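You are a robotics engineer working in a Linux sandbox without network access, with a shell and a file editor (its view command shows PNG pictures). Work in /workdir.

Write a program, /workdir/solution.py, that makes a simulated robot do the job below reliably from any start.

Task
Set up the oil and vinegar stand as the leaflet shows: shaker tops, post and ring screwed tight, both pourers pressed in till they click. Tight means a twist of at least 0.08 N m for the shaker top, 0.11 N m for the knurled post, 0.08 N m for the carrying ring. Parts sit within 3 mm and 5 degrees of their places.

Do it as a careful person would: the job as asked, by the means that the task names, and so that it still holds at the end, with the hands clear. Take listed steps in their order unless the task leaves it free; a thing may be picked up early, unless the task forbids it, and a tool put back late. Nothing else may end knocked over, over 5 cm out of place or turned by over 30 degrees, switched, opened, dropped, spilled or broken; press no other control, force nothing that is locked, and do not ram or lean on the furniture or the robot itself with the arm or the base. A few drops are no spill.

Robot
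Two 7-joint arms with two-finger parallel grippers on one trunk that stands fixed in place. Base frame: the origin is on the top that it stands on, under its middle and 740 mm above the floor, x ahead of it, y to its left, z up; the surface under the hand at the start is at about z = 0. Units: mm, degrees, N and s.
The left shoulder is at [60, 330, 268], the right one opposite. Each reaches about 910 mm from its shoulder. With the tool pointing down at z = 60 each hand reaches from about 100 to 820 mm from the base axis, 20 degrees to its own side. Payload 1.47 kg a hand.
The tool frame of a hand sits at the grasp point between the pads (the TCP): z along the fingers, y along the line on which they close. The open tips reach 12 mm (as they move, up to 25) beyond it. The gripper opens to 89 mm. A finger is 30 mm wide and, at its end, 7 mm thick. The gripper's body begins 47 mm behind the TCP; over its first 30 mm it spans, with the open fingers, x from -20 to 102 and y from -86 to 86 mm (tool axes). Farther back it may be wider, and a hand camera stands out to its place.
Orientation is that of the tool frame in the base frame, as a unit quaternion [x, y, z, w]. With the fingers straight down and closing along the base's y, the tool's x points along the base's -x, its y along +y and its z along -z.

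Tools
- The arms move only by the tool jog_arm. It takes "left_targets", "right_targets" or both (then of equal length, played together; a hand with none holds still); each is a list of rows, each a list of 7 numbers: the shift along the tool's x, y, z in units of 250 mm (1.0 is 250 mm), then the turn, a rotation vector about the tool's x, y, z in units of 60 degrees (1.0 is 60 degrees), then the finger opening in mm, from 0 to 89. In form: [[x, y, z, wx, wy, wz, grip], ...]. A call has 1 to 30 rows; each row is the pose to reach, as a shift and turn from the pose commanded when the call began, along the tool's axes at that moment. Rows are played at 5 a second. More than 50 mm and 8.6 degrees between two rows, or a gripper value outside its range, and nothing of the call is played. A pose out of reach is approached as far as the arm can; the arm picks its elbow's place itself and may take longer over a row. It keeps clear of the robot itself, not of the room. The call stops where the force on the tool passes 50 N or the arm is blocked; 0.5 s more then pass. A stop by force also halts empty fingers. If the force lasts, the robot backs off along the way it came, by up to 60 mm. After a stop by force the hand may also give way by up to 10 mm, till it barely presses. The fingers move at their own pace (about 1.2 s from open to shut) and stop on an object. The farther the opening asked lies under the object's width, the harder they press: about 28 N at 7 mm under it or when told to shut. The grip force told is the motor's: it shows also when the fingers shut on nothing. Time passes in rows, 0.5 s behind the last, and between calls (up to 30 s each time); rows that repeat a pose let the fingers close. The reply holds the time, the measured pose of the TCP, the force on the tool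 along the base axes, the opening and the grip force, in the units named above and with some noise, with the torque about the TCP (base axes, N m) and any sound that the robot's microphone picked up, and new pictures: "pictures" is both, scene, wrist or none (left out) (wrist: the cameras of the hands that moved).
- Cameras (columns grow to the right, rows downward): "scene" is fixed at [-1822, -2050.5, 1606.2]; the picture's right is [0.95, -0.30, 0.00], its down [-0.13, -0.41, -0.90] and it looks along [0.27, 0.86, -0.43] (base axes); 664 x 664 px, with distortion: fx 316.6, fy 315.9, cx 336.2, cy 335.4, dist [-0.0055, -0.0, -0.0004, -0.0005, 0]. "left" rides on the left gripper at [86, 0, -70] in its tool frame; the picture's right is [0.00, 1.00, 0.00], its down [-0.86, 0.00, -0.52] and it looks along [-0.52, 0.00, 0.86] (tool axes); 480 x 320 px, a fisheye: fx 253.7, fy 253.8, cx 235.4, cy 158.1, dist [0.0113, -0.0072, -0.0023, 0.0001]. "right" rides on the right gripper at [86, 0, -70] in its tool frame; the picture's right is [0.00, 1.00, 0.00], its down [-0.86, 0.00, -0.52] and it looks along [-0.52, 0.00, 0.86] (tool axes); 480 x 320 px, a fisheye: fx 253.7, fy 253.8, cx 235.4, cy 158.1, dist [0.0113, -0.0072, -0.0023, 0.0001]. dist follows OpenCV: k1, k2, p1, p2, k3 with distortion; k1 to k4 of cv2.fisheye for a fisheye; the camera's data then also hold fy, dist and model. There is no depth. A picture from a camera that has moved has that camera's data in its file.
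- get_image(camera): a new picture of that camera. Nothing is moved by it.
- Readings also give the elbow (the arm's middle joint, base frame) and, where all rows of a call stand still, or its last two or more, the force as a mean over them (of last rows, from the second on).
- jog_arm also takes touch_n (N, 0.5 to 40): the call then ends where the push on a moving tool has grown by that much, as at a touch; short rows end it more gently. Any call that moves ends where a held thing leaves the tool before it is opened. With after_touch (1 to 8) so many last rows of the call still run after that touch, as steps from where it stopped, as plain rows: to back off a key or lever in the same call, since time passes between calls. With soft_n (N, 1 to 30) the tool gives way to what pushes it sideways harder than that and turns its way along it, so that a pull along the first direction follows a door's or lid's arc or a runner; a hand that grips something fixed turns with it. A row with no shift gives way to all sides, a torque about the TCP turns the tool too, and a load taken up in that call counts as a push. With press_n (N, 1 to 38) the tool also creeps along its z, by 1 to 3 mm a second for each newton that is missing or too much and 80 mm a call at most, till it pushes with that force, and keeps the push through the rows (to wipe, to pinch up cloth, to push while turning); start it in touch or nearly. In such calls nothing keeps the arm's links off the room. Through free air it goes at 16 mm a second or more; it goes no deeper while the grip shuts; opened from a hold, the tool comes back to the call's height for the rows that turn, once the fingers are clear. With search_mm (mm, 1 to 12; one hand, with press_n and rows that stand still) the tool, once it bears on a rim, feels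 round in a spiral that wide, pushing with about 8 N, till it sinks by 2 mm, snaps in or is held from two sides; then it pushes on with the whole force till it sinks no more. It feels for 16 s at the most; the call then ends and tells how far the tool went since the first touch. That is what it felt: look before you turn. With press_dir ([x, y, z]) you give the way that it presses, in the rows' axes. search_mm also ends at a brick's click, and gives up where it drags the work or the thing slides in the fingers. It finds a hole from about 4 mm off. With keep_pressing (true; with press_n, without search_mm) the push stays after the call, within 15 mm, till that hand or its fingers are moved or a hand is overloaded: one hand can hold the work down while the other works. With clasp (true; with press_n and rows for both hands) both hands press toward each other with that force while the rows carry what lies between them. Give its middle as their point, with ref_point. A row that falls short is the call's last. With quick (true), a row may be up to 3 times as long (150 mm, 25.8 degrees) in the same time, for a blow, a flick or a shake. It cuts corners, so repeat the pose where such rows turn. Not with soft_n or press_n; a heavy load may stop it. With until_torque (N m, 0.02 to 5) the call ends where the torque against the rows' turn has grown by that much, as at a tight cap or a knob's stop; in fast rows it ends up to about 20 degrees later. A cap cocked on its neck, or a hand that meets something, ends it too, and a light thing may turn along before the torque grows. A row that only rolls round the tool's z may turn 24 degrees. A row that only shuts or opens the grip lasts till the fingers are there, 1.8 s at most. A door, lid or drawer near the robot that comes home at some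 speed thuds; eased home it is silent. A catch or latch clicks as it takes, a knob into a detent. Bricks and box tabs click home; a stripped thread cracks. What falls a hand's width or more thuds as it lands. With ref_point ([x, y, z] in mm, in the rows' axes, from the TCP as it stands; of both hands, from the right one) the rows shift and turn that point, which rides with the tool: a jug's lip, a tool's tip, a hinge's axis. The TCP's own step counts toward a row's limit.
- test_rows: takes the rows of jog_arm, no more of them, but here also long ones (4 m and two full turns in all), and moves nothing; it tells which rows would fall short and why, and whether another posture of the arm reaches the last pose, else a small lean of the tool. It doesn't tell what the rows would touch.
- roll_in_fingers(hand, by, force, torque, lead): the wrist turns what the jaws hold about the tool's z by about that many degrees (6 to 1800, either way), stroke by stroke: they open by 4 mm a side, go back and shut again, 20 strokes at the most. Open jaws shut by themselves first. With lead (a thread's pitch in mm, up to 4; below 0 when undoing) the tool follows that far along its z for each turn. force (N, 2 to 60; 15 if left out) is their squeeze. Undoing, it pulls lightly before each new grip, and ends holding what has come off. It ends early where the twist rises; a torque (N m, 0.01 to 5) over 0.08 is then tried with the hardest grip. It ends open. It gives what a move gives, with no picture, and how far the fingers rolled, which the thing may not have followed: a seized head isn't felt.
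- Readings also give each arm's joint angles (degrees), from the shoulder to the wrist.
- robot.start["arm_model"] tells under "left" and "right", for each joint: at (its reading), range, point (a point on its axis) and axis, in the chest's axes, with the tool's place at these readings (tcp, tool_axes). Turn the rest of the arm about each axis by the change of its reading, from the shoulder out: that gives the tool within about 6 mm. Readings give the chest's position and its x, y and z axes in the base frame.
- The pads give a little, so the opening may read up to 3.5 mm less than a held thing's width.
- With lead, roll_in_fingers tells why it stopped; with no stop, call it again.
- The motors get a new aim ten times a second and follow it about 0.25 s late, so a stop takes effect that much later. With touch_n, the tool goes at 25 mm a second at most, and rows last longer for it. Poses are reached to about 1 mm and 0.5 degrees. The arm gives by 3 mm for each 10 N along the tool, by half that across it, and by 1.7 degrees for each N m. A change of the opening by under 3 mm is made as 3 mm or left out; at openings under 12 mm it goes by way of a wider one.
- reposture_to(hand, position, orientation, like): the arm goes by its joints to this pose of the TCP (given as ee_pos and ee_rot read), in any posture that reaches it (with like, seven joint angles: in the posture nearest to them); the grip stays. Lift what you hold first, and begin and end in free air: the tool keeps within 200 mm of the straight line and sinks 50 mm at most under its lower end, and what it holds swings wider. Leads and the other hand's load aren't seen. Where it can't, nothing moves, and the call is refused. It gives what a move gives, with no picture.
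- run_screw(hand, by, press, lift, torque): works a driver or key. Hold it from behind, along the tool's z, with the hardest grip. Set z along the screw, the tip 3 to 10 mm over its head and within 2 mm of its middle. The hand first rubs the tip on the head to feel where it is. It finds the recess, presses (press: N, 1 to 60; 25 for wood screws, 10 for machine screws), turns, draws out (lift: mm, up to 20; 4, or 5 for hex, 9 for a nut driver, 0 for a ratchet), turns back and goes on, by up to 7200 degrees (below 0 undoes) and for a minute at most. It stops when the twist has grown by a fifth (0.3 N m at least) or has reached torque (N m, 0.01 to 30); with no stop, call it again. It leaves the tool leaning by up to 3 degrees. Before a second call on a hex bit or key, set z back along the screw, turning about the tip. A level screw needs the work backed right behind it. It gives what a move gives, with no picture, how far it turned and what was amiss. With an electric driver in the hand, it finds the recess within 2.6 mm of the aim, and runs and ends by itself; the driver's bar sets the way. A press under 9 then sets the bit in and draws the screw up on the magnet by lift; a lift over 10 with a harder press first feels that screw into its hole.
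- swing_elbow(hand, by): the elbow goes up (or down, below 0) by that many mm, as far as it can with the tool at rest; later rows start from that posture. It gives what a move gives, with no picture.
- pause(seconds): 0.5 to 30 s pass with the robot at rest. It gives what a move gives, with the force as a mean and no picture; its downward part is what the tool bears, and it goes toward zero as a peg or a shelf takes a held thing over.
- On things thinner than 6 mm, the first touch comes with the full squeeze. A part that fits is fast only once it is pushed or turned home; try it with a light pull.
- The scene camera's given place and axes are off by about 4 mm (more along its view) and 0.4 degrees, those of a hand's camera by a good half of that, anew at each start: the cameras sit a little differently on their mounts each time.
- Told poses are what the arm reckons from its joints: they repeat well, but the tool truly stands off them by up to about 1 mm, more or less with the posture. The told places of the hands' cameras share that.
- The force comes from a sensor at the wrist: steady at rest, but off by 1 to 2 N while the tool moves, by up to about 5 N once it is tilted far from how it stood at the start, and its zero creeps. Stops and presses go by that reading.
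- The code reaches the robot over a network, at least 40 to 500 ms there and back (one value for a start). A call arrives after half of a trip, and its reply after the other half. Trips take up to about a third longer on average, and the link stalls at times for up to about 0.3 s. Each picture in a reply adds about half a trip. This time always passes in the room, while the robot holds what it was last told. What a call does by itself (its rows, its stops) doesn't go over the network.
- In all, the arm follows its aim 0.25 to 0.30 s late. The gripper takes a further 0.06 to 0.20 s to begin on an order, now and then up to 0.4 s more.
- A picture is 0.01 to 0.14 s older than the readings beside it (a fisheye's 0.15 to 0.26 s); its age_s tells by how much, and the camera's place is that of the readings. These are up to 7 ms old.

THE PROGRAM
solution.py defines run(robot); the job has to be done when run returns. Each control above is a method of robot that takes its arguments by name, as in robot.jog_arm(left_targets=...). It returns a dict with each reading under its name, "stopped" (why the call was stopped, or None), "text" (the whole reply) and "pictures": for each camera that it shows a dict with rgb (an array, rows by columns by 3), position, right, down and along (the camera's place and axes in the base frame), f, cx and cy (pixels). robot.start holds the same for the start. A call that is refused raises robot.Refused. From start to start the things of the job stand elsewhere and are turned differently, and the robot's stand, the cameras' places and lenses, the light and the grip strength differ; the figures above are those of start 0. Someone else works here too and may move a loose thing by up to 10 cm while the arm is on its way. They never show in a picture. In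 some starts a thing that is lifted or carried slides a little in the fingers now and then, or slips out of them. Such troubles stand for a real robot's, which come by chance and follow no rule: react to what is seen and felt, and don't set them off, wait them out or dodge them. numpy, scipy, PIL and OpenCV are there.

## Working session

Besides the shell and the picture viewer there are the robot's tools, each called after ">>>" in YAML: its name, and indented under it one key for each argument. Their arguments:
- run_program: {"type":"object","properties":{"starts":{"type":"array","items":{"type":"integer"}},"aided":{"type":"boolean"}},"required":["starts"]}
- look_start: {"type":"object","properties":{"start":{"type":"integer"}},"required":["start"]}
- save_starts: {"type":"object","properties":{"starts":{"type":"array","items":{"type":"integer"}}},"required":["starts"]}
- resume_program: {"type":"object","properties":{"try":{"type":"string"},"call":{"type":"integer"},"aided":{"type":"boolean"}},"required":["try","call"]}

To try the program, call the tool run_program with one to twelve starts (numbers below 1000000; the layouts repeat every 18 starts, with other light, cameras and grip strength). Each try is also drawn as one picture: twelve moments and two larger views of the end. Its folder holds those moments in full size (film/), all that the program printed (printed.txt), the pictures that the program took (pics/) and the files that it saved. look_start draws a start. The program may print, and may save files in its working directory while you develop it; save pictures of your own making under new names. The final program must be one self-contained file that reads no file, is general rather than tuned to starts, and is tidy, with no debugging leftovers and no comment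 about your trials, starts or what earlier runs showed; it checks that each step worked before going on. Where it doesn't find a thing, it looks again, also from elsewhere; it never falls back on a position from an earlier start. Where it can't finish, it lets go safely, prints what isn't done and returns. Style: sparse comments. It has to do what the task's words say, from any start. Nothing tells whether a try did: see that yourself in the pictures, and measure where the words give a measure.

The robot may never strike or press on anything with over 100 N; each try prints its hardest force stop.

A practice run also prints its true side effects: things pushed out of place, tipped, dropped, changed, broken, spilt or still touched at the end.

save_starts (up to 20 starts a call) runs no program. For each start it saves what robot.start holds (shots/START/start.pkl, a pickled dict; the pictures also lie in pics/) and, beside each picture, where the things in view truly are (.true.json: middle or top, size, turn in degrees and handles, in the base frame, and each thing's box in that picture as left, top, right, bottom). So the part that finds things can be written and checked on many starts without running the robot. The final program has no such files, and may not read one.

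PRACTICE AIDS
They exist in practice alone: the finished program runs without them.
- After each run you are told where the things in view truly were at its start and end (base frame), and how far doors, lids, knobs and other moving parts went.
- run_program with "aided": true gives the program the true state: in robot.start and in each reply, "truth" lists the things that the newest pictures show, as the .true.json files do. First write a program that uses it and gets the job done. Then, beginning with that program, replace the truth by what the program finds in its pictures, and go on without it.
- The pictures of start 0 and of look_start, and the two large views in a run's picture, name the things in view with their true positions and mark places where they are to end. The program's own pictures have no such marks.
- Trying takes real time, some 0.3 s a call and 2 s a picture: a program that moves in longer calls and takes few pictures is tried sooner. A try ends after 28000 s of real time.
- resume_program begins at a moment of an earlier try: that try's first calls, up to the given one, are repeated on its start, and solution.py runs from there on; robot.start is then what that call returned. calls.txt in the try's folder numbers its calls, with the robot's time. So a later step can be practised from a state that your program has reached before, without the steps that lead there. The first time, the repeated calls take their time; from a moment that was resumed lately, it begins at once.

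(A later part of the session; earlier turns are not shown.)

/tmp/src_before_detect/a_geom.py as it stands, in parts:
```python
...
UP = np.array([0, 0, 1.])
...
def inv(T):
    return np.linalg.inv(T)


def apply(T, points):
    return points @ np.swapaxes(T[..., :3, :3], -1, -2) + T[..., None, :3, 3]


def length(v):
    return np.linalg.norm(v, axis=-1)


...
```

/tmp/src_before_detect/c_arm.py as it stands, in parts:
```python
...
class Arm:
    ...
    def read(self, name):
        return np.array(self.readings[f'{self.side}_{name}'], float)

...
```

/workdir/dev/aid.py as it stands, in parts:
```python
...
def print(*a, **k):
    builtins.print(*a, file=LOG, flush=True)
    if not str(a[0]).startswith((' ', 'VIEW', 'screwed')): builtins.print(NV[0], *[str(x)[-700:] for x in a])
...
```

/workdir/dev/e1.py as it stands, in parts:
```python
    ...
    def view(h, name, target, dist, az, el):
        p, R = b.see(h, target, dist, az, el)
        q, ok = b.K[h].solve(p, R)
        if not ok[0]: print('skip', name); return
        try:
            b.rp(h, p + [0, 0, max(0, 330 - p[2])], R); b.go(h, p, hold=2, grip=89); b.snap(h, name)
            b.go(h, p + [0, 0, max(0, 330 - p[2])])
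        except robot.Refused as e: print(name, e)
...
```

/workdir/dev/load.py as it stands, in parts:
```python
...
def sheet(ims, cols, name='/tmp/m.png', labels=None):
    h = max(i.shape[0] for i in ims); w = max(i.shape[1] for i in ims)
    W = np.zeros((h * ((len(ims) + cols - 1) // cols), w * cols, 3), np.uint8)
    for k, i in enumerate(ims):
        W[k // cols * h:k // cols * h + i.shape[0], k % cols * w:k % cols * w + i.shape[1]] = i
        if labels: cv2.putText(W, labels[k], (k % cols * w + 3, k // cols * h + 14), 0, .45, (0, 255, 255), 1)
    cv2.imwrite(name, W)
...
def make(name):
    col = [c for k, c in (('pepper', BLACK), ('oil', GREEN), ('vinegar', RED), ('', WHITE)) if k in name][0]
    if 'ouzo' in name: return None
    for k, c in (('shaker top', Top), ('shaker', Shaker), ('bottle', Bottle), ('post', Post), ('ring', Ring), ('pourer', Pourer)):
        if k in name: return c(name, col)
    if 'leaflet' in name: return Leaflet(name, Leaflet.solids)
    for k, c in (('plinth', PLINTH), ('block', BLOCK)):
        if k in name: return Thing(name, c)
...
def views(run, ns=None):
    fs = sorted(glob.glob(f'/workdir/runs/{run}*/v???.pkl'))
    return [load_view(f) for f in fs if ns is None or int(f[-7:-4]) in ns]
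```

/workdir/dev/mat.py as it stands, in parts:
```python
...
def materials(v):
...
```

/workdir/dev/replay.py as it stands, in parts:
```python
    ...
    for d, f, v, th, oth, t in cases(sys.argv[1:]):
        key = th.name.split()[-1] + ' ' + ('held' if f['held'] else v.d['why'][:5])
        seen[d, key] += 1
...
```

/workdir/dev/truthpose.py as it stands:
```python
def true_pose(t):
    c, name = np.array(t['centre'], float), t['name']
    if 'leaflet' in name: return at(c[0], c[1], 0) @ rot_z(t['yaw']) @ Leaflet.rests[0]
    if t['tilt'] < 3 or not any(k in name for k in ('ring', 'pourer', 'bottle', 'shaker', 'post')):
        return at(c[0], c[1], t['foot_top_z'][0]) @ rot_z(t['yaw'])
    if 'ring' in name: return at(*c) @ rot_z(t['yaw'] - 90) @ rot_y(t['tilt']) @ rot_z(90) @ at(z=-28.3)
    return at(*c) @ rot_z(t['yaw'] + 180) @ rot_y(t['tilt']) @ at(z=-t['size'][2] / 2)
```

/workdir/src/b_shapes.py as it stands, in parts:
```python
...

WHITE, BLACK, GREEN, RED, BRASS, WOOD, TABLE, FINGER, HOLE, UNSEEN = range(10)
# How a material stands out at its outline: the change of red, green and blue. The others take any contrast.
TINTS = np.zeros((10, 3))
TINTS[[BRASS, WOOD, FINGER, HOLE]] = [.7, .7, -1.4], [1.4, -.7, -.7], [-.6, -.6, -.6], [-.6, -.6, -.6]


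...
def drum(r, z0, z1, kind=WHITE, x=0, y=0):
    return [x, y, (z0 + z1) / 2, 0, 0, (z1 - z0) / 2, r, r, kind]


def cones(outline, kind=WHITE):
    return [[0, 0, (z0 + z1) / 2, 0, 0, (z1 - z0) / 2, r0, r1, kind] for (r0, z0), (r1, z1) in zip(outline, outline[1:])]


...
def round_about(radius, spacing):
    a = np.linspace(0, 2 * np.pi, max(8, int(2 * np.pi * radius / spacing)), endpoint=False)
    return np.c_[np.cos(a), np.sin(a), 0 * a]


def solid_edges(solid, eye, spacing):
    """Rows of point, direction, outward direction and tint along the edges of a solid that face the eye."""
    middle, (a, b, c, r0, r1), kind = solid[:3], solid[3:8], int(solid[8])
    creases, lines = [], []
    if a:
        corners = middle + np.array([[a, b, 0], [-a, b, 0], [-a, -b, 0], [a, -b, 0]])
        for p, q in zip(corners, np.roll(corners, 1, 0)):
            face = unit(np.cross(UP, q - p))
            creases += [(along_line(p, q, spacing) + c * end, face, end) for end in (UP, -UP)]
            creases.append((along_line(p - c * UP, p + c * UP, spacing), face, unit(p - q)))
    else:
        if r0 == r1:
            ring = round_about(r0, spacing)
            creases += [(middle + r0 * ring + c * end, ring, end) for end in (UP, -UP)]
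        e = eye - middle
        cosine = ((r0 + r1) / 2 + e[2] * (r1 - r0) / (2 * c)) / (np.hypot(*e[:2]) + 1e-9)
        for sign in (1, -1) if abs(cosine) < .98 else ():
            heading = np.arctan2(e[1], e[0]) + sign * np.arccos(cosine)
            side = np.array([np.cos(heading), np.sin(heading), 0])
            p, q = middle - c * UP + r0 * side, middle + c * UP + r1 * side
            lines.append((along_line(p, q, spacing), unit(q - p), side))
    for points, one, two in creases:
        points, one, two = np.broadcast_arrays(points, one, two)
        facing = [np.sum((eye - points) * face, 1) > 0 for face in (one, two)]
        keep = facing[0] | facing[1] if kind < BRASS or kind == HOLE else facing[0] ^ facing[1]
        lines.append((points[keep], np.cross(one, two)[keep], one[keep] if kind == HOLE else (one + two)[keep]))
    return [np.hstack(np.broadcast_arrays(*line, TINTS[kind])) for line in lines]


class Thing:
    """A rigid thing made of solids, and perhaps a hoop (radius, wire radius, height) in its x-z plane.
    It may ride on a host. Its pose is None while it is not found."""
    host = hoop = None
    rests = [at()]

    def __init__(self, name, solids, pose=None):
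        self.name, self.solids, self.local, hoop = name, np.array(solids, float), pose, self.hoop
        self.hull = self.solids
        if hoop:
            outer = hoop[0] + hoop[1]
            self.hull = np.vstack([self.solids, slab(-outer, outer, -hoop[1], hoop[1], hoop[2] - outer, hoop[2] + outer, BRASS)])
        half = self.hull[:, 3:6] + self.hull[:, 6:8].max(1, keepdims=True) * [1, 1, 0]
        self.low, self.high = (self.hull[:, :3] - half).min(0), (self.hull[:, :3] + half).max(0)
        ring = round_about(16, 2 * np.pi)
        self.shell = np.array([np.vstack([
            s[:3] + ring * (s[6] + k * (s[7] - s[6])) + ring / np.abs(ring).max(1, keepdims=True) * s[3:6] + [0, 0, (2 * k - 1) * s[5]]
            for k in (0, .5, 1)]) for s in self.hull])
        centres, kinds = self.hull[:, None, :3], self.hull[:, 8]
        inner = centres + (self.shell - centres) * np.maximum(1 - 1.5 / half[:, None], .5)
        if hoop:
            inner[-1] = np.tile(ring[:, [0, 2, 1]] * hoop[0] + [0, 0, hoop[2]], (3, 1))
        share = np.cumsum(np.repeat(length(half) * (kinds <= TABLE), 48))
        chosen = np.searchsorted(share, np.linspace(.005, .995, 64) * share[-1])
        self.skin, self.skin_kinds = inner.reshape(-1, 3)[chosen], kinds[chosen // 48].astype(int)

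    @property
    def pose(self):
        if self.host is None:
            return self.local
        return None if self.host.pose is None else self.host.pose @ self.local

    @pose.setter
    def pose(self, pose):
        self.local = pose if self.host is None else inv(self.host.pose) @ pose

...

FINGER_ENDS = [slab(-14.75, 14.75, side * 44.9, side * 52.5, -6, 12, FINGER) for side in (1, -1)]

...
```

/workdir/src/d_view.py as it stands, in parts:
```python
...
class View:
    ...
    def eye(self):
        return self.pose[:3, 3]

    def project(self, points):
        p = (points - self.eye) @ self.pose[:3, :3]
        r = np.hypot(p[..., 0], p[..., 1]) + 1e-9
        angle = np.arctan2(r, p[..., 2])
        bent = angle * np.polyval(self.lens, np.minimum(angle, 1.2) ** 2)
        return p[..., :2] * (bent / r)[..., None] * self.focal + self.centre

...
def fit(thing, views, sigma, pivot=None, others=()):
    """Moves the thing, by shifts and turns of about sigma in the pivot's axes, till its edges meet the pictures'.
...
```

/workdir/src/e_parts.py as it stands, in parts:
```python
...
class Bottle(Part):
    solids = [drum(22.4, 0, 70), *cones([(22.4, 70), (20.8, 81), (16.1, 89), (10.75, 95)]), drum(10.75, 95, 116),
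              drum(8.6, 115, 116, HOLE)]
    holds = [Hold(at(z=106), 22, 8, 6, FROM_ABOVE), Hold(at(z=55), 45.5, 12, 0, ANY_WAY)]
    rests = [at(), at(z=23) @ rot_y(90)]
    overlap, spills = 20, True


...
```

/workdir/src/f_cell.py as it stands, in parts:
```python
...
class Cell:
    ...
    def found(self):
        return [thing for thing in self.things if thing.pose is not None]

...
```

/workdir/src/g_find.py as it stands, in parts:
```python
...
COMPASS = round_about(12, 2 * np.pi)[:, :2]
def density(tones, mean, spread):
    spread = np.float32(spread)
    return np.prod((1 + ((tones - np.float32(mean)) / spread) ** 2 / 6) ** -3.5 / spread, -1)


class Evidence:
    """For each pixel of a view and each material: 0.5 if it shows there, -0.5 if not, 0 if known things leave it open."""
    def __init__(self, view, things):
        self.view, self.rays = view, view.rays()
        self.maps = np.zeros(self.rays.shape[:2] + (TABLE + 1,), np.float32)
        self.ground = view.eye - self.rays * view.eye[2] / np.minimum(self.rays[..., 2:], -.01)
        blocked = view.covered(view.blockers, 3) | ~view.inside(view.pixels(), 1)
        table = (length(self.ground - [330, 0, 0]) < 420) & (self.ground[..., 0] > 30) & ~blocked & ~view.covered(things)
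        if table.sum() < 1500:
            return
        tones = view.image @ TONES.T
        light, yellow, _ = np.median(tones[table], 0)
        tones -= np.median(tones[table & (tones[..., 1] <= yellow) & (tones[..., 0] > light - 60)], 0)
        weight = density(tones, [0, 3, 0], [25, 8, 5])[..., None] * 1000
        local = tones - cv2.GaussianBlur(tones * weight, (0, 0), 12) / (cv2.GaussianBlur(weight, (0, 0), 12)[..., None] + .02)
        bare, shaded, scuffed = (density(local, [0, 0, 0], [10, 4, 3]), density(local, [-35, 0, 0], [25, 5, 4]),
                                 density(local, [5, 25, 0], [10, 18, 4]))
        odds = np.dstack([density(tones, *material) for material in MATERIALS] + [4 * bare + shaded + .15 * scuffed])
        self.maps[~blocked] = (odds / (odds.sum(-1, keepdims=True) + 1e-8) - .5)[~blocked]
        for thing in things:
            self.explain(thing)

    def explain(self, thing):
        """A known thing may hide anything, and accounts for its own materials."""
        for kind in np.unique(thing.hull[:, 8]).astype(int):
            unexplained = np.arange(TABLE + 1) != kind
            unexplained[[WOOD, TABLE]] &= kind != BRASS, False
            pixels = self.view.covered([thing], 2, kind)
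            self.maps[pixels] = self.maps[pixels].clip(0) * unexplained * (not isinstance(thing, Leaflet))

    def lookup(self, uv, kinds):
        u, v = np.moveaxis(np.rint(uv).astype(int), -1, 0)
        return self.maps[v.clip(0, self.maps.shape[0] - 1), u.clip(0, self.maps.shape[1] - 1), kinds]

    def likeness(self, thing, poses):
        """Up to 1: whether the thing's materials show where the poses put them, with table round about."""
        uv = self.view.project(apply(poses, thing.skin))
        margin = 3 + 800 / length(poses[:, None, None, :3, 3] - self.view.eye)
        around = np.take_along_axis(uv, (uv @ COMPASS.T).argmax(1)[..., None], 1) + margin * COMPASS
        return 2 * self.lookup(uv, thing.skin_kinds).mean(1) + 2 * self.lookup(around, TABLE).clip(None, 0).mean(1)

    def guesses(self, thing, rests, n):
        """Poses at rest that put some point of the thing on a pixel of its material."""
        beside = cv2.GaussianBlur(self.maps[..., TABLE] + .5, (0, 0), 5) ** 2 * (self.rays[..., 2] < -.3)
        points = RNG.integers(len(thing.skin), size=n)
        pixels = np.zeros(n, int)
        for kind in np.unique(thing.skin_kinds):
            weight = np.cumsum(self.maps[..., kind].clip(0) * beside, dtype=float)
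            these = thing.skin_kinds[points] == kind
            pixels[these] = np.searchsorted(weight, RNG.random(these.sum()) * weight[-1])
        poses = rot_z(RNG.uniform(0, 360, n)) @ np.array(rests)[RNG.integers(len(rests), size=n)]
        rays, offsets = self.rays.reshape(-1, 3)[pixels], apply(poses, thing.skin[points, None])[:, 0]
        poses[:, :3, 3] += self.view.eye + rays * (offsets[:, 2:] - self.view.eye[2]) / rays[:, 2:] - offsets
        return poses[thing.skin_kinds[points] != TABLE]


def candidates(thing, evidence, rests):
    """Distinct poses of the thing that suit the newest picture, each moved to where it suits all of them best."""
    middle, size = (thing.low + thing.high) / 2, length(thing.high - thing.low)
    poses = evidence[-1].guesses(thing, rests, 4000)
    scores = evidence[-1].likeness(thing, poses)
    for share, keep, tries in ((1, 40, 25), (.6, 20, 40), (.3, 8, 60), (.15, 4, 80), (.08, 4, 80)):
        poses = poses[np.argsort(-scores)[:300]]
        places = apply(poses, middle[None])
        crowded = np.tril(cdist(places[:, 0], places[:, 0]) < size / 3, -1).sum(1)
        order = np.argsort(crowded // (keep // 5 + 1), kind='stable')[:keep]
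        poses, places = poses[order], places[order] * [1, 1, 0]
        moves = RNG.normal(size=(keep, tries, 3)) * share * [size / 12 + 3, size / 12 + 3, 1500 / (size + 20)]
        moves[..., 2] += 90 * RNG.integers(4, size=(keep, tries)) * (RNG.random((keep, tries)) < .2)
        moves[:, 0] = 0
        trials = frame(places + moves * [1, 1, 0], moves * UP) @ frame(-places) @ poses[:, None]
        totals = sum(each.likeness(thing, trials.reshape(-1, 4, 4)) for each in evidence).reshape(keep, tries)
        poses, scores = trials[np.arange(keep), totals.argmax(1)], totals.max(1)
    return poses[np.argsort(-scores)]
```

```bash
cd /workdir && python - <<'E'
p='src/b_shapes.py'; s=open(p).read()
a=s.index("        ring = round_about(16, 2 * np.pi)"); b=s.index("    @property\n    def pose")
s=s[:a]+'''        self.shell = on_solids(self.hull[:, None], np.tile(np.arange(16) / 16, 3), np.repeat([-1, 0, 1], 16))
        self.skin, self.skin_kinds = self.spread_skin(length(half) * (self.hull[:, 8] <= TABLE))

    def spread_skin(self, shares, n=64):
        """Points spread evenly just under the surface, and their materials."""
        i = np.arange(n)
        solids = self.hull[np.searchsorted(np.cumsum(shares) / shares.sum(), (i + .5) / n)]
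        solids[:, 3:8] = np.maximum(solids[:, 3:8] - 1.5, solids[:, 3:8] / 2)
        points = on_solids(solids, i * .618, np.clip(4 * (i * .414 % 1) - 2, -1, 1))
        if self.hoop:
            on_hoop = solids[:, 3] > 0
            points[on_hoop] = self.hoop[0] * round_about(on_hoop.sum(), 6.28)[:, [0, 2, 1]] + [0, 0, self.hoop[2]]
        return points, solids[:, 8].astype(int)

'''+s[b:]
s=s.replace('''def solid_edges(''','''def on_solids(solids, turns, heights):
    """Points on the walls of the solids, at so many turns round them and at heights from -1 to 1."""
    ring = np.c_[np.cos(2 * np.pi * turns), np.sin(2 * np.pi * turns), 0 * turns]
    radius = solids[..., 6] + (heights + 1) / 2 * (solids[..., 7] - solids[..., 6])
    box = ring / np.abs(ring).max(1, keepdims=True) + heights[:, None] * UP
    return solids[..., :3] + ring * radius[..., None] + box * solids[..., 3:6]


def solid_edges(''')
open(p,'w').write(s)
p='src/g_find.py'; s=open(p).read()
a=s.index("    def likeness"); b=s.index("    def guesses")
s=s[:a]+'''    def likeness(self, thing, poses):
        """From 0 to 1: whether the thing's materials show where the poses put them, with table round about."""
        shown = self.lookup(self.view.project(apply(poses, thing.skin)), thing.skin_kinds)
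        groups = thing.skin_kinds[:, None] == np.unique(thing.skin_kinds)
        shares = ((shown + .5) * (shown != 0)) @ groups / (np.where(shown == 0, .3, 1) @ groups)
        uv = self.view.project(apply(poses, thing.shell[:, np.r_[0:16:2, 32:48:2]].reshape(-1, 3)))
        margin = 3 + 400 / length(poses[:, None, None, :3, 3] - self.view.eye)
        around = np.take_along_axis(uv, (uv @ COMPASS.T).argmax(1)[..., None], 1) + margin * COMPASS
        return shares.prod(1) ** (1 / shares.shape[1]) * np.sqrt(.5 + self.lookup(around, TABLE).mean(1))

'''+s[b:]
open(p,'w').write(s)
E
python dev/det.py 028_start4 028_start9 028_start14
```

```text
028_start4
  plinth          err  0.9 ->  0.6 sup 0.73 [0.54 0.78 0.78 0.65 0.7  0.69] false [0.31 0.24 0.35 0.34 0.32 0.31]
  leaflet         err 43.2 -> 40.2 sup 0.42 [0.18 0.23 0.44 0.5  0.47 0.51] false [0.18 0.23 0.44 0.5  0.47 0.51]
  block           err  1.9 ->  0.4 sup 0.83 [0.28 0.46 0.69 0.73 0.68 0.66] false [0.22 0.25 0.5  0.55 0.47 0.43]
  oil bottle      err  0.5 ->  1.0 sup 0.58 [0.56 0.32 0.73 0.57 0.   0.27] 
  vinegar bottle  err  1.8 ->  1.2 sup 0.57 [0.78 0.68 0.9  0.73 0.74 0.  ] false [0.   0.   0.3  0.4  0.06 0.06]
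  pepper shaker   err  3.9 ->  3.0 sup 0.51 [0.44 0.74 0.54 0.85 0.87 0.38] false [0.   0.04 0.15 0.39 0.53 0.  ]
  salt shaker     err  3.3 ->  1.0 sup 0.49 [0.66 0.89 0.84 0.   0.05 0.78] false [0.   0.45 0.64 0.   0.57 0.36]
  knurled post    err  1.1 ->  0.8 sup 0.70 [0.26 0.6  0.54 0.56 0.49 0.23] 
  carrying ring   err  1.5 ->  1.6 sup 0.57 [0.81 0.77 0.92 0.91 0.93 0.9 ] 
  shaker top      err  1.9 ->  1.7 sup 0.83 [0.48 0.71 0.72 0.45 0.43 0.51] false [0.53 0.   0.56 0.58 0.   0.54]
  shaker top      err  1.3 ->  0.6 sup 0.93 [0.   0.   0.76 0.84 0.82 0.79] false [0.   0.45 0.6  0.   0.61 0.59]
  pourer          err  0.6 ->  0.6 sup 0.84 [0.   0.72 0.   0.65 0.65 0.  ] false [0.   0.   0.37 0.41 0.41 0.3 ]
  pourer          err 932.6 -> 932.4 sup 0.27 [0.   0.   0.37 0.41 0.4  0.3 ] false [0.   0.   0.37 0.41 0.4  0.3 ]
7.220947504043579
028_start9
  plinth          err  0.6 ->  0.6 sup 0.75 [0.56 0.62 0.76 0.79 0.76 0.76] 
  leaflet         err 347.8 -> 361.3 sup 0.16 [0.32 0.46 0.36 0.42 0.37 0.48] false [0.32 0.46 0.36 0.42 0.37 0.48]
  block           err  0.5 ->  1.4 sup 0.81 [0.   0.   0.6  0.45 0.15 0.21] false [0.   0.   0.38 0.39 0.24 0.09]
  oil bottle      err 450.5 -> 454.6 sup 0.37 [0.   0.   0.01 0.15 0.   0.11] false [0.   0.   0.01 0.15 0.   0.11]
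  vinegar bottle  err  0.9 ->  0.9 sup 0.59 [0.75 0.68 0.77 0.9  0.67 0.88] 
  pepper shaker   err  5.3 ->  1.6 sup 0.44 [0.8  0.16 0.78 0.83 0.86 0.79] 
  salt shaker     err 198.9 -> 198.6 sup 0.32 [0.18 0.23 0.51 0.56 0.47 0.64] false [0.18 0.23 0.51 0.56 0.47 0.64]
  knurled post    err  2.0 ->  0.7 sup 0.70 [0.   0.   0.66 0.12 0.   0.38] 
  carrying ring   err  3.7 ->  1.3 sup 0.79 [0.   0.24 0.47 0.68 0.26 0.47] 
  shaker top      err 433.9 -> 431.2 sup 0.33 [0.3  0.62 0.36 0.65 0.57 0.7 ] false [0.3  0.62 0.36 0.65 0.57 0.7 ]
  shaker top      err 416.5 -> 416.0 sup 0.32 [0.   0.68 0.36 0.67 0.   0.7 ] false [0.   0.68 0.36 0.67 0.   0.7 ]
  pourer          err 923.1 -> 922.4 sup 0.22 [0.   0.   0.27 0.37 0.35 0.3 ] false [0.   0.   0.27 0.37 0.35 0.3 ]
  pourer          err 476.8 -> 475.7 sup 0.36 [0.26 0.36 0.   0.32 0.37 0.28] false [0.26 0.36 0.   0.32 0.37 0.28]
5.974874973297119
028_start14
  plinth          err  1.7 ->  1.7 sup 0.68 [0.57 0.59 0.7  0.8  0.7  0.7 ] 
  leaflet         err 730.6 -> 729.9 sup 0.41 [0.17 0.43 0.4  0.47 0.51 0.4 ] false [0.17 0.43 0.4  0.47 0.51 0.4 ]
  block           err 991.6 -> 990.9 sup 0.07 [0.   0.33 0.35 0.32 0.25 0.32] false [0.   0.33 0.35 0.32 0.25 0.32]
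  oil bottle      err  3.3 ->  1.7 sup 0.48 [0.45 0.53 0.57 0.64 0.72 0.57] 
  vinegar bottle  err  0.8 ->  1.1 sup 0.44 [0.83 0.8  0.8  0.8  0.82 0.52] 
  pepper shaker   err  7.2 ->  2.8 sup 0.47 [0.55 0.42 0.72 0.56 0.65 0.61] 
  salt shaker     err  0.9 ->  0.9 sup 0.64 [0.78 0.84 0.65 0.1  0.4  0.19] false [0.   0.58 0.29 0.61 0.52 0.62]
  knurled post    err 51.3 -> 52.1 sup 0.18 [0.   0.   0.28 0.24 0.   0.1 ] false [0.   0.   0.28 0.24 0.   0.1 ]
  carrying ring   err 157.3 -> 157.3 sup 0.35 [0.   0.   0.58 0.   0.   0.  ] false [0.   0.   0.58 0.   0.   0.  ]
  shaker top      err  2.8 ->  1.4 sup 0.85 [0.   0.98 0.54 0.72 0.6  0.64] false [0.   0.04 0.72 0.69 0.   0.63]
  shaker top      err 422.9 -> 421.9 sup 0.25 [0.   0.04 0.68 0.7  0.   0.64] false [0.   0.04 0.68 0.7  0.   0.64]
  pourer          err  0.9 ->  0.8 sup 0.68 [0.   0.69 0.55 0.7  0.   0.  ] false [0.   0.42 0.3  0.39 0.   0.4 ]
  pourer          err 849.0 -> 848.8 sup 0.13 [0.   0.39 0.35 0.4  0.   0.38] false [0.   0.39 0.35 0.4  0.   0.38]
5.564850568771362
```

```bash
cd /workdir && cat >> dev/load.py <<'E'
COL = np.array([[255, 255, 255], [160, 0, 160], [0, 200, 0], [0, 0, 255], [0, 255, 255], [0, 120, 255], [110, 50, 0]])
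def paint(e, things=(), s=1):
    im = (2 * e.maps.clip(0) @ COL + 60 * (e.maps == 0).all(-1, keepdims=True)).clip(0, 255).astype(np.uint8); im = cv2.resize(im, None, fx=s, fy=s)
    for t in things:
        for p, k in zip(e.view.project(apply(t.pose, t.skin)), t.skin_kinds): cv2.circle(im, tuple(np.rint(p * s).clip(-9, 9999).astype(int).tolist()), 1, (255, 255, 0) if k == TABLE else (255, 0, 255), -1)
    return im
E
cat > dev/t7.py <<'E'
exec(open('/workdir/dev/load.py').read()); exec(open('/workdir/dev/truthpose.py').read())
ims = []
for d in sys.argv[1:]:
    vs = views(d)[:6]; known = {}
    for v in vs:
        for t in v.truth:
            if any(k in t['name'] for k in ('leaflet', 'plinth', 'block')): known[t['name']] = make(t['name']); known[t['name']].pose = true_pose(t)
    ev = [Evidence(v, [k for n, k in known.items() if 'leaflet' not in n]) for v in vs]; L = known['leaflet']
    print([e.likeness(L, L.pose[None]).round(2)[0] for e in ev], L.skin_kinds)
    th = make('shaker top'); ev2 = [Evidence(v, list(known.values())) for v in vs]; P = candidates(th, ev2, th.rests[:1]); tops = []
    for p in P: o = make('shaker top'); o.pose = p; tops.append(o); print(p[:3, 3])
    ims += [paint(e, [L] + tops) for e in ev]
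sheet(ims, 3)
E
python dev/t7.py 028_start9 028_start4
```

```text
[np.float64(0.28), np.float64(0.09), np.float64(0.58), np.float64(0.45), np.float64(0.3), np.float64(0.4)] [0 0 0 0 0 0 0 0 0 0 0 0 0 0 0 0 0 0 0 0 0 0 0 0 0 0 6 6 6 6 6 6 6 6 6 6 6 6 6 6 6 6 6 6 6 6 6 6 6 6 6 6 6 6 6 6 6 6 6 6 6 6 6 6]
[257.98  85.24  -0.  ]
[-258.74 -104.64   -0.  ]
[-284.75  -84.21    0.  ]
[-132.57 -301.05   -0.  ]
[np.float64(0.3), np.float64(0.36), np.float64(0.66), np.float64(0.46), np.float64(0.16), np.float64(0.32)] [0 0 0 0 0 0 0 0 0 0 0 0 0 0 0 0 0 0 0 0 0 0 0 0 0 0 6 6 6 6 6 6 6 6 6 6 6 6 6 6 6 6 6 6 6 6 6 6 6 6 6 6 6 6 6 6 6 6 6 6 6 6 6 6]
[122.27   4.94   0.  ]
[ 510.33 -114.03    0.  ]
[ 126.1  -182.17    0.  ]
[-247.97 -184.89   -0.  ]
```

View /tmp/m.png

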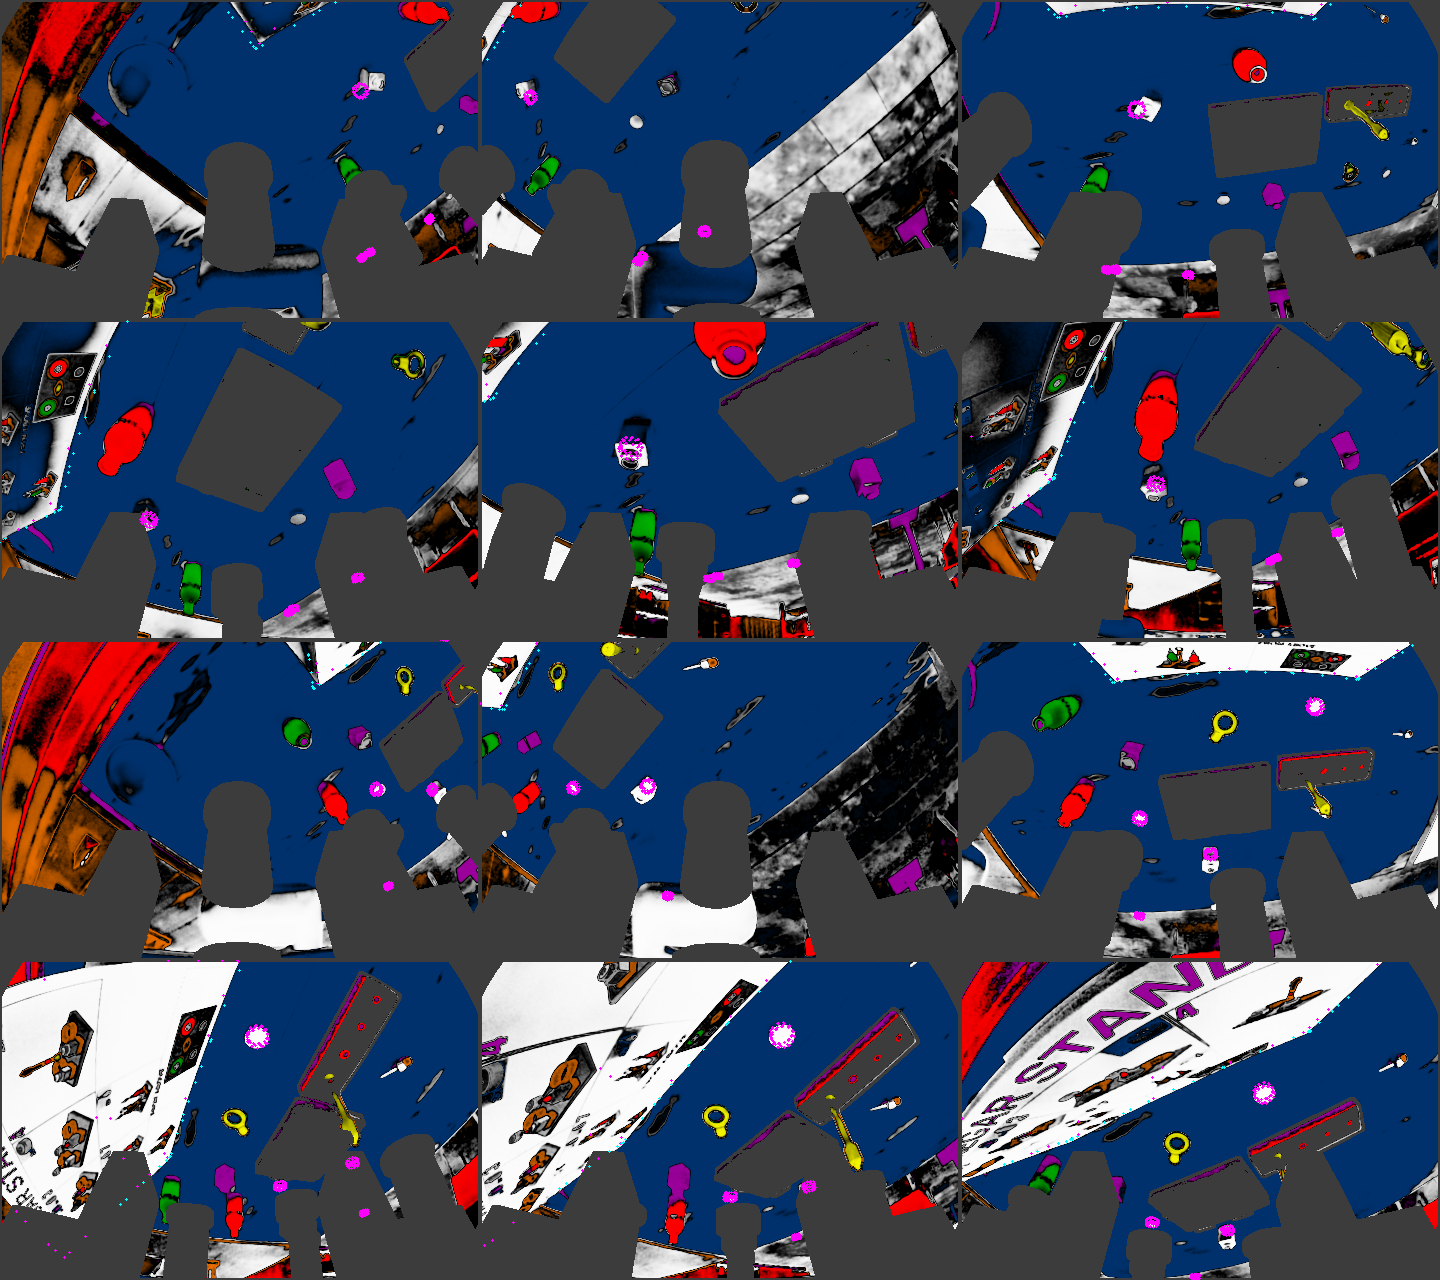

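```bash
cd /workdir && python - <<'E'
p='src/b_shapes.py'; s=open(p).read()
s=s.replace("np.maximum(solids[:, 3:8] - 1.5, solids[:, 3:8] / 2)","np.maximum(.96 * solids[:, 3:8] - 1, solids[:, 3:8] / 2)")
s=s.replace('''WHITE, BLACK, GREEN, RED, BRASS, WOOD, TABLE, FINGER, HOLE, UNSEEN = range(10)
# How a material stands out at its outline: the change of red, green and blue. The others take any contrast.
TINTS = np.zeros((10, 3))
TINTS[[BRASS, WOOD, FINGER, HOLE]] = [.7, .7, -1.4], [1.4, -.7, -.7], [-.6, -.6, -.6], [-.6, -.6, -.6]
''','''WHITE, BLACK, GREEN, RED, BRASS, WOOD, TABLE, HOLE, UNSEEN = range(9)
# How a material stands out at its outline: the change of red, green and blue. White takes any contrast.
TINTS = np.full((9, 3), -.6)
TINTS[[WHITE, BRASS, WOOD]] = [0, 0, 0], [.7, .7, -1.4], [1.4, -.7, -.7]
''').replace("if kind < BRASS or kind == HOLE else","if kind in (WHITE, HOLE) else").replace("12, FINGER)","12, BLACK)")
open(p,'w').write(s)
p='src/g_find.py'; s=open(p).read()
s=s.replace("        weight = density(tones, [0, 3, 0], [25, 8, 5])[..., None] * 1000\n","        weight = np.exp(-length((tones - tones[..., :1].clip(0) * np.float32([0, .35, 0])) / np.float32([40, 10, 7])) ** 2)[..., None]\n")
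s=s.replace("def candidates(thing, evidence, rests):","def candidates(thing, evidence, rests, possible):")
s=s.replace("    scores = evidence[-1].likeness(thing, poses)\n","    poses = poses[possible(apply(poses, thing.skin[::8])).all(1)]\n    scores = evidence[-1].likeness(thing, poses)\n    if not (scores > .1).any():\n        return []\n")
s=s.replace("        poses, places = poses[order], places[order] * [1, 1, 0]\n","        poses, places, keep = poses[order], places[order] * [1, 1, 0], len(order)\n")
open(p,'w').write(s)
E
cat > /tmp/old_edges.py <<'E'
TINTS[[BLACK, GREEN, RED]] = 0
import inspect
exec(open('/workdir/src/b_shapes.py').read().split('def solid_edges')[1].split('class Thing')[0].replace('(solid, eye', 'def solid_edges(solid, eye', 1).replace('(WHITE, HOLE)', '(WHITE, HOLE, BLACK, GREEN, RED)'))
E
sed -i "s/key = th.name.split()\[-1\]/key = th.name.replace('shaker top', 'top').split()[0]/" dev/replay.py
(PATCH=/tmp/old_edges.py python dev/replay.py 024 | egrep "pepper|oil|vinegar" > /tmp/o.txt &  python dev/replay.py 024 > /tmp/n.txt; wait); cat /tmp/o.txt; echo; cat /tmp/n.txt
```

```text
oil check        n  2 support min 0.57 mean 0.70  err mean 0.35 max 0.5  absent mean 0.38 max 0.45
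oil held         n  2 support min 0.57 mean 0.65  err mean 0.37 max 0.5  absent mean 0.00 max 0.00
oil pick         n  2 support min 0.60 mean 0.66  err mean 1.00 max 1.4  absent mean 0.22 max 0.25
pepper bring     n  4 support min 0.66 mean 0.74  err mean 1.07 max 1.7  absent mean 0.20 max 0.33
pepper check     n  4 support min 0.82 mean 0.84  err mean 0.81 max 1.1  absent mean 0.15 max 0.26
pepper held      n  4 support min 0.53 mean 0.70  err mean 0.61 max 1.2  absent mean 0.00 max 0.00
pepper pick      n  4 support min 0.75 mean 0.83  err mean 0.94 max 1.4  absent mean 0.18 max 0.23
vinegar check    n  2 support min 0.72 mean 0.72  err mean 1.14 max 1.4  absent mean 0.26 max 0.33
vinegar held     n  2 support min 0.61 mean 0.64  err mean 1.34 max 1.7  absent mean 0.00 max 0.00
vinegar pick     n  2 support min 0.52 mean 0.62  err mean 0.69 max 0.9  absent mean 0.20 max 0.24

carrying check   n  4 support min 0.65 mean 0.74  err mean 1.56 max 2.7  absent mean 0.21 max 0.39
carrying held    n  3 support min 0.75 mean 0.76  err mean 0.60 max 0.8  absent mean 0.00 max 0.00
carrying pick    n  4 support min 0.62 mean 0.69  err mean 1.02 max 2.0  absent mean 0.05 max 0.13
carrying screw   n  2 support min 0.76 mean 0.77  err mean 1.07 max 1.3  absent mean 0.21 max 0.25
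knurled bring    n  3 support min 0.78 mean 0.80  err mean 1.51 max 1.8  absent mean 0.06 max 0.10
knurled check    n  8 support min 0.65 mean 0.74  err mean 0.61 max 1.3  absent mean 0.13 max 0.20
knurled held     n  4 support min 0.55 mean 0.66  err mean 1.79 max 2.1  absent mean 0.00 max 0.00
knurled pick     n  5 support min 0.58 mean 0.68  err mean 0.85 max 1.3  absent mean 0.15 max 0.22
knurled screw    n  4 support min 0.65 mean 0.71  err mean 0.52 max 0.7  absent mean 0.13 max 0.24
oil check        n  2 support min 0.64 mean 0.76  err mean 0.46 max 0.8  absent mean 0.35 max 0.50
oil held         n  2 support min 0.68 mean 0.69  err mean 0.63 max 0.6  absent mean 0.00 max 0.00
oil pick         n  2 support min 0.43 mean 0.44  err mean 0.89 max 1.1  absent mean 0.18 max 0.20
pepper bring     n  4 support min 0.72 mean 0.74  err mean 1.10 max 1.5  absent mean 0.17 max 0.29
pepper check     n  4 support min 0.74 mean 0.79  err mean 0.87 max 1.2  absent mean 0.12 max 0.22
pepper held      n  4 support min 0.48 mean 0.64  err mean 0.75 max 1.2  absent mean 0.00 max 0.00
pepper pick      n  4 support min 0.77 mean 0.80  err mean 0.89 max 1.3  absent mean 0.11 max 0.17
plinth bring     n 16 support min 0.71 mean 0.81  err mean 0.97 max 1.6  absent mean 0.16 max 0.39
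plinth check     n 16 support min 0.73 mean 0.79  err mean 1.04 max 1.8  absent mean 0.18 max 0.39
plinth screw     n 14 support min 0.69 mean 0.77  err mean 1.22 max 2.8  absent mean 0.20 max 0.37
pourer held      n  4 support min 0.83 mean 0.85  err mean 0.48 max 0.8  absent mean 0.00 max 0.00
pourer pick      n  1 support min 0.76 mean 0.76  err mean 0.31 max 0.3  absent mean 0.30 max 0.30
salt bring       n  4 support min 0.73 mean 0.81  err mean 0.77 max 1.1  absent mean 0.13 max 0.20
salt check       n  4 support min 0.79 mean 0.85  err mean 0.92 max 1.6  absent mean 0.16 max 0.22
salt held        n  4 support min 0.66 mean 0.80  err mean 0.55 max 0.8  absent mean 0.00 max 0.00
salt pick        n  4 support min 0.84 mean 0.90  err mean 1.10 max 1.8  absent mean 0.12 max 0.18
top check        n 16 support min 0.72 mean 0.83  err mean 0.95 max 1.8  absent mean 0.20 max 0.47
top held         n  8 support min 0.68 mean 0.76  err mean 1.27 max 1.8  absent mean 0.00 max 0.00
top pick         n  8 support min 0.69 mean 0.82  err mean 1.27 max 1.7  absent mean 0.07 max 0.19
top screw        n  8 support min 0.68 mean 0.77  err mean 0.86 max 1.2  absent mean 0.12 max 0.35
vinegar check    n  2 support min 0.64 mean 0.70  err mean 1.10 max 1.5  absent mean 0.23 max 0.25
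vinegar held     n  2 support min 0.54 mean 0.56  err mean 2.22 max 3.2  absent mean 0.00 max 0.00
vinegar pick     n  2 support min 0.51 mean 0.58  err mean 1.06 max 1.3  absent mean 0.19 max 0.26
all [0.77 1.   0.13] 31.191734552383423
```

```bash
cd /workdir && python - <<'E'
p='src/b_shapes.py'; s=open(p).read()
s=s.replace('''WHITE, BLACK, GREEN, RED, BRASS, WOOD, TABLE, HOLE, UNSEEN = range(9)
# How a material stands out at its outline: the change of red, green and blue. White takes any contrast.
TINTS = np.full((9, 3), -.6)
TINTS[[WHITE, BRASS, WOOD]] = [0, 0, 0], [.7, .7, -1.4], [1.4, -.7, -.7]
''','''WHITE, BLACK, GREEN, RED, BRASS, WOOD, TABLE, FINGER, HOLE, UNSEEN = range(10)
# How a material stands out at its outline: the change of red, green and blue. The first four take any contrast.
TINTS = np.zeros((10, 3))
TINTS[[BRASS, WOOD, FINGER, HOLE]] = [.7, .7, -1.4], [1.4, -.7, -.7], [-.6, -.6, -.6], [-.6, -.6, -.6]
''').replace("if kind in (WHITE, HOLE) else","if kind < BRASS or kind == HOLE else").replace("12, BLACK)","12, FINGER)")
s=s.replace('''        if r0 == r1:
            ring = round_about(r0, spacing)
            creases += [(middle + r0 * ring + c * end, ring, end) for end in (UP, -UP)]
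''','''        if abs(r1 - r0) < .2:
            ring = round_about(r0, spacing)
            creases += [(middle + r * ring + c * end, ring, end) for r, end in ((r1, UP), (r0, -UP)) if r == max(r0, r1)]
''')
s=s.replace('"""Rows of point, direction, outward direction and tint along the edges of a solid that face the eye."""','"""Rows of point, direction, outward direction and tint along the edges of a solid that face the eye.\n    A solid that hardly tapers has a rim at its wider end, a true cone has none."""')
open(p,'w').write(s)
p='src/e_parts.py'; s=open(p).read()
s=s.replace('''[drum(22.4, 0, 70), *cones([(22.4, 70), (20.8, 81), (16.1, 89), (10.75, 95)]), drum(10.75, 95, 116),
              drum(8.6, 115, 116, HOLE)]''','''[*cones([(22.45, 0), (22.35, 70), (20.8, 81), (16.1, 89), (10.7, 95), (10.8, 116)]), drum(8.6, 115, 116, HOLE)]''')
open(p,'w').write(s)
E
cat > dev/det.py <<'E'
exec(open('/workdir/dev/load.py').read()); exec(open('/workdir/dev/truthpose.py').read())
names = ['plinth', 'leaflet', 'block', 'oil bottle', 'vinegar bottle', 'pepper shaker', 'salt shaker', 'knurled post', 'carrying ring', 'shaker top', 'shaker top', 'pourer', 'pourer']
R = []
for d in sys.argv[2:]:
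    vs = views(d)[:8]; T = [t for v in vs for t in v.truth]; ev = []; found = []; t0 = time.time(); things = [make(n) for n in names]; table = None; line = []
    def possible(p):
        if table is None: return (length(p - [300, 0, 0]) < 400)
        q = apply(inv(table), p); return (np.abs(q[..., 0]) < 620) & (np.abs(q[..., 1] - 50) < 420) & (p[..., 0] > -90)
    for k, v in enumerate(vs):
        ev.append(Evidence(v, found))
        for th in things:
            if th in found or k == 0: continue
            for p in candidates(th, ev, th.rests[:1], possible)[:3]:
                th.pose = p; S = np.array([e.likeness(th, p[None])[0] for e in ev]); s = np.sort(S)[::-1]
                if s[1] < .25: continue
                good = [e.view for e, x in zip(ev, S) if x > .25]
                u = fit(th, good, [3, 3, 0, 0, 0, 300 / length(th.high - th.low)], None, found)
                S = np.array([e.likeness(th, th.pose[None])[0] for e in ev]); s = np.sort(S)[::-1]
                ts = [t for t in T if th.name in t['name'] and not any(length(o.middle - t['centre']) < 12 for o in found)]
                err = min([length(true_pose(t)[:3, 3] - th.pose[:3, 3]) for t in ts] + [999])
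                R.append((d, k, th.name, err, u, s[0], s[1], th.pose[:3, 3]))
                if err < (20 if th.name == 'leaflet' else 7) and s[1] > .45 and u > .45:
                    found.append(th); line.append(f'{th.name[:4]}{k + 1}')
                    if th.name == 'plinth': table = th.pose
                    for e in ev: e.explain(th)
                    break
    print(d, ' '.join(line), 'MISSING', [t.name for t in things if t not in found], round(time.time() - t0), flush=True)
pickle.dump(R, open(f'/tmp/det{sys.argv[1]}.pkl', 'wb'))
E
cat > dev/detplot.py <<'E'
exec(open('/workdir/dev/load.py').read())
R = [r for f in glob.glob('/tmp/det?.pkl') for r in pickle.load(open(f, 'rb'))]; ims = []; names = sorted({r[2] for r in R})
for n in names:
    im = np.zeros((300, 300, 3), np.uint8)
    for g in range(0, 300, 30): im[g] = im[:, g] = 90 if g == 150 else 40
    for r in R:
        if r[2] == n: cv2.circle(im, (int(300 * r[6]), int(300 - 300 * r[4])), 2, (0, 255, 0) if r[3] < (20 if n == 'leaflet' else 7) else (0, 255, 255) if r[3] < 30 else (0, 0, 255), -1)
    ims.append(im)
sheet(ims, 4, labels=names)
E
(python dev/det.py 0 028_start4 028_start5 028_start6 028_start7 028_start8 028_start9 024_start2 > /tmp/a.txt & python dev/det.py 1 028_start10 028_start11 028_start12 028_start13 028_start14 028_start15 024_start1 > /tmp/b.txt; wait); cat /tmp/a.txt /tmp/b.txt; python dev/detplot.py
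```

```text
028_start4 plin2 vine2 pepp2 salt2 carr2 shak2 oil 3 leaf4 bloc4 knur4 shak4 pour4 pour7 MISSING [] 7
028_start5 plin2 oil 2 vine2 pepp2 salt2 bloc4 shak4 shak4 pour4 leaf5 knur7 MISSING ['carrying ring', 'pourer'] 9
028_start6 plin2 oil 2 vine2 pepp2 salt2 shak2 leaf3 bloc3 carr3 knur4 shak6 MISSING ['pourer', 'pourer'] 7
028_start7 plin2 oil 2 vine2 salt2 shak2 shak2 bloc3 pepp3 knur3 leaf4 carr4 pour4 MISSING ['pourer'] 7
028_start8 plin2 bloc2 oil 2 pepp2 salt2 carr2 shak2 knur3 vine4 pour4 pour5 MISSING ['leaflet', 'shaker top'] 11
028_start9 plin2 vine2 pepp3 salt3 oil 4 carr6 leaf7 knur7 bloc8 shak8 MISSING ['shaker top', 'pourer', 'pourer'] 18
024_start2 bloc2 knur2 shak2 pour2 plin3 shak3 pour3 salt4 leaf5 oil 5 carr5 MISSING ['vinegar bottle', 'pepper shaker'] 10
028_start10 plin2 oil 2 carr2 shak2 shak2 bloc3 vine3 pepp3 pour3 pour4 salt5 leaf7 knur7 MISSING [] 10
028_start11 plin2 oil 2 pepp2 salt2 carr2 shak2 pour2 bloc3 vine3 knur3 pour5 leaf6 shak6 MISSING [] 8
028_start12 plin2 vine2 pepp2 shak3 bloc4 knur4 pour4 pour4 salt5 oil 6 carr6 MISSING ['leaflet', 'shaker top'] 15
028_start13 plin2 oil 2 vine2 pepp2 salt2 carr2 shak2 bloc3 knur3 shak3 leaf4 pour4 pour6 MISSING [] 6
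028_start14 plin2 oil 2 vine2 salt2 pepp3 pour3 shak4 bloc7 knur8 carr8 MISSING ['leaflet', 'shaker top', 'pourer'] 17
028_start15 plin2 oil 2 vine2 pepp2 salt2 shak2 leaf3 bloc3 knur3 shak4 pour4 pour7 MISSING ['carrying ring'] 7
024_start1 plin2 oil 2 vine2 pepp2 salt2 carr2 shak3 pour3 leaf4 pour4 bloc5 knur5 MISSING ['shaker top'] 8
```

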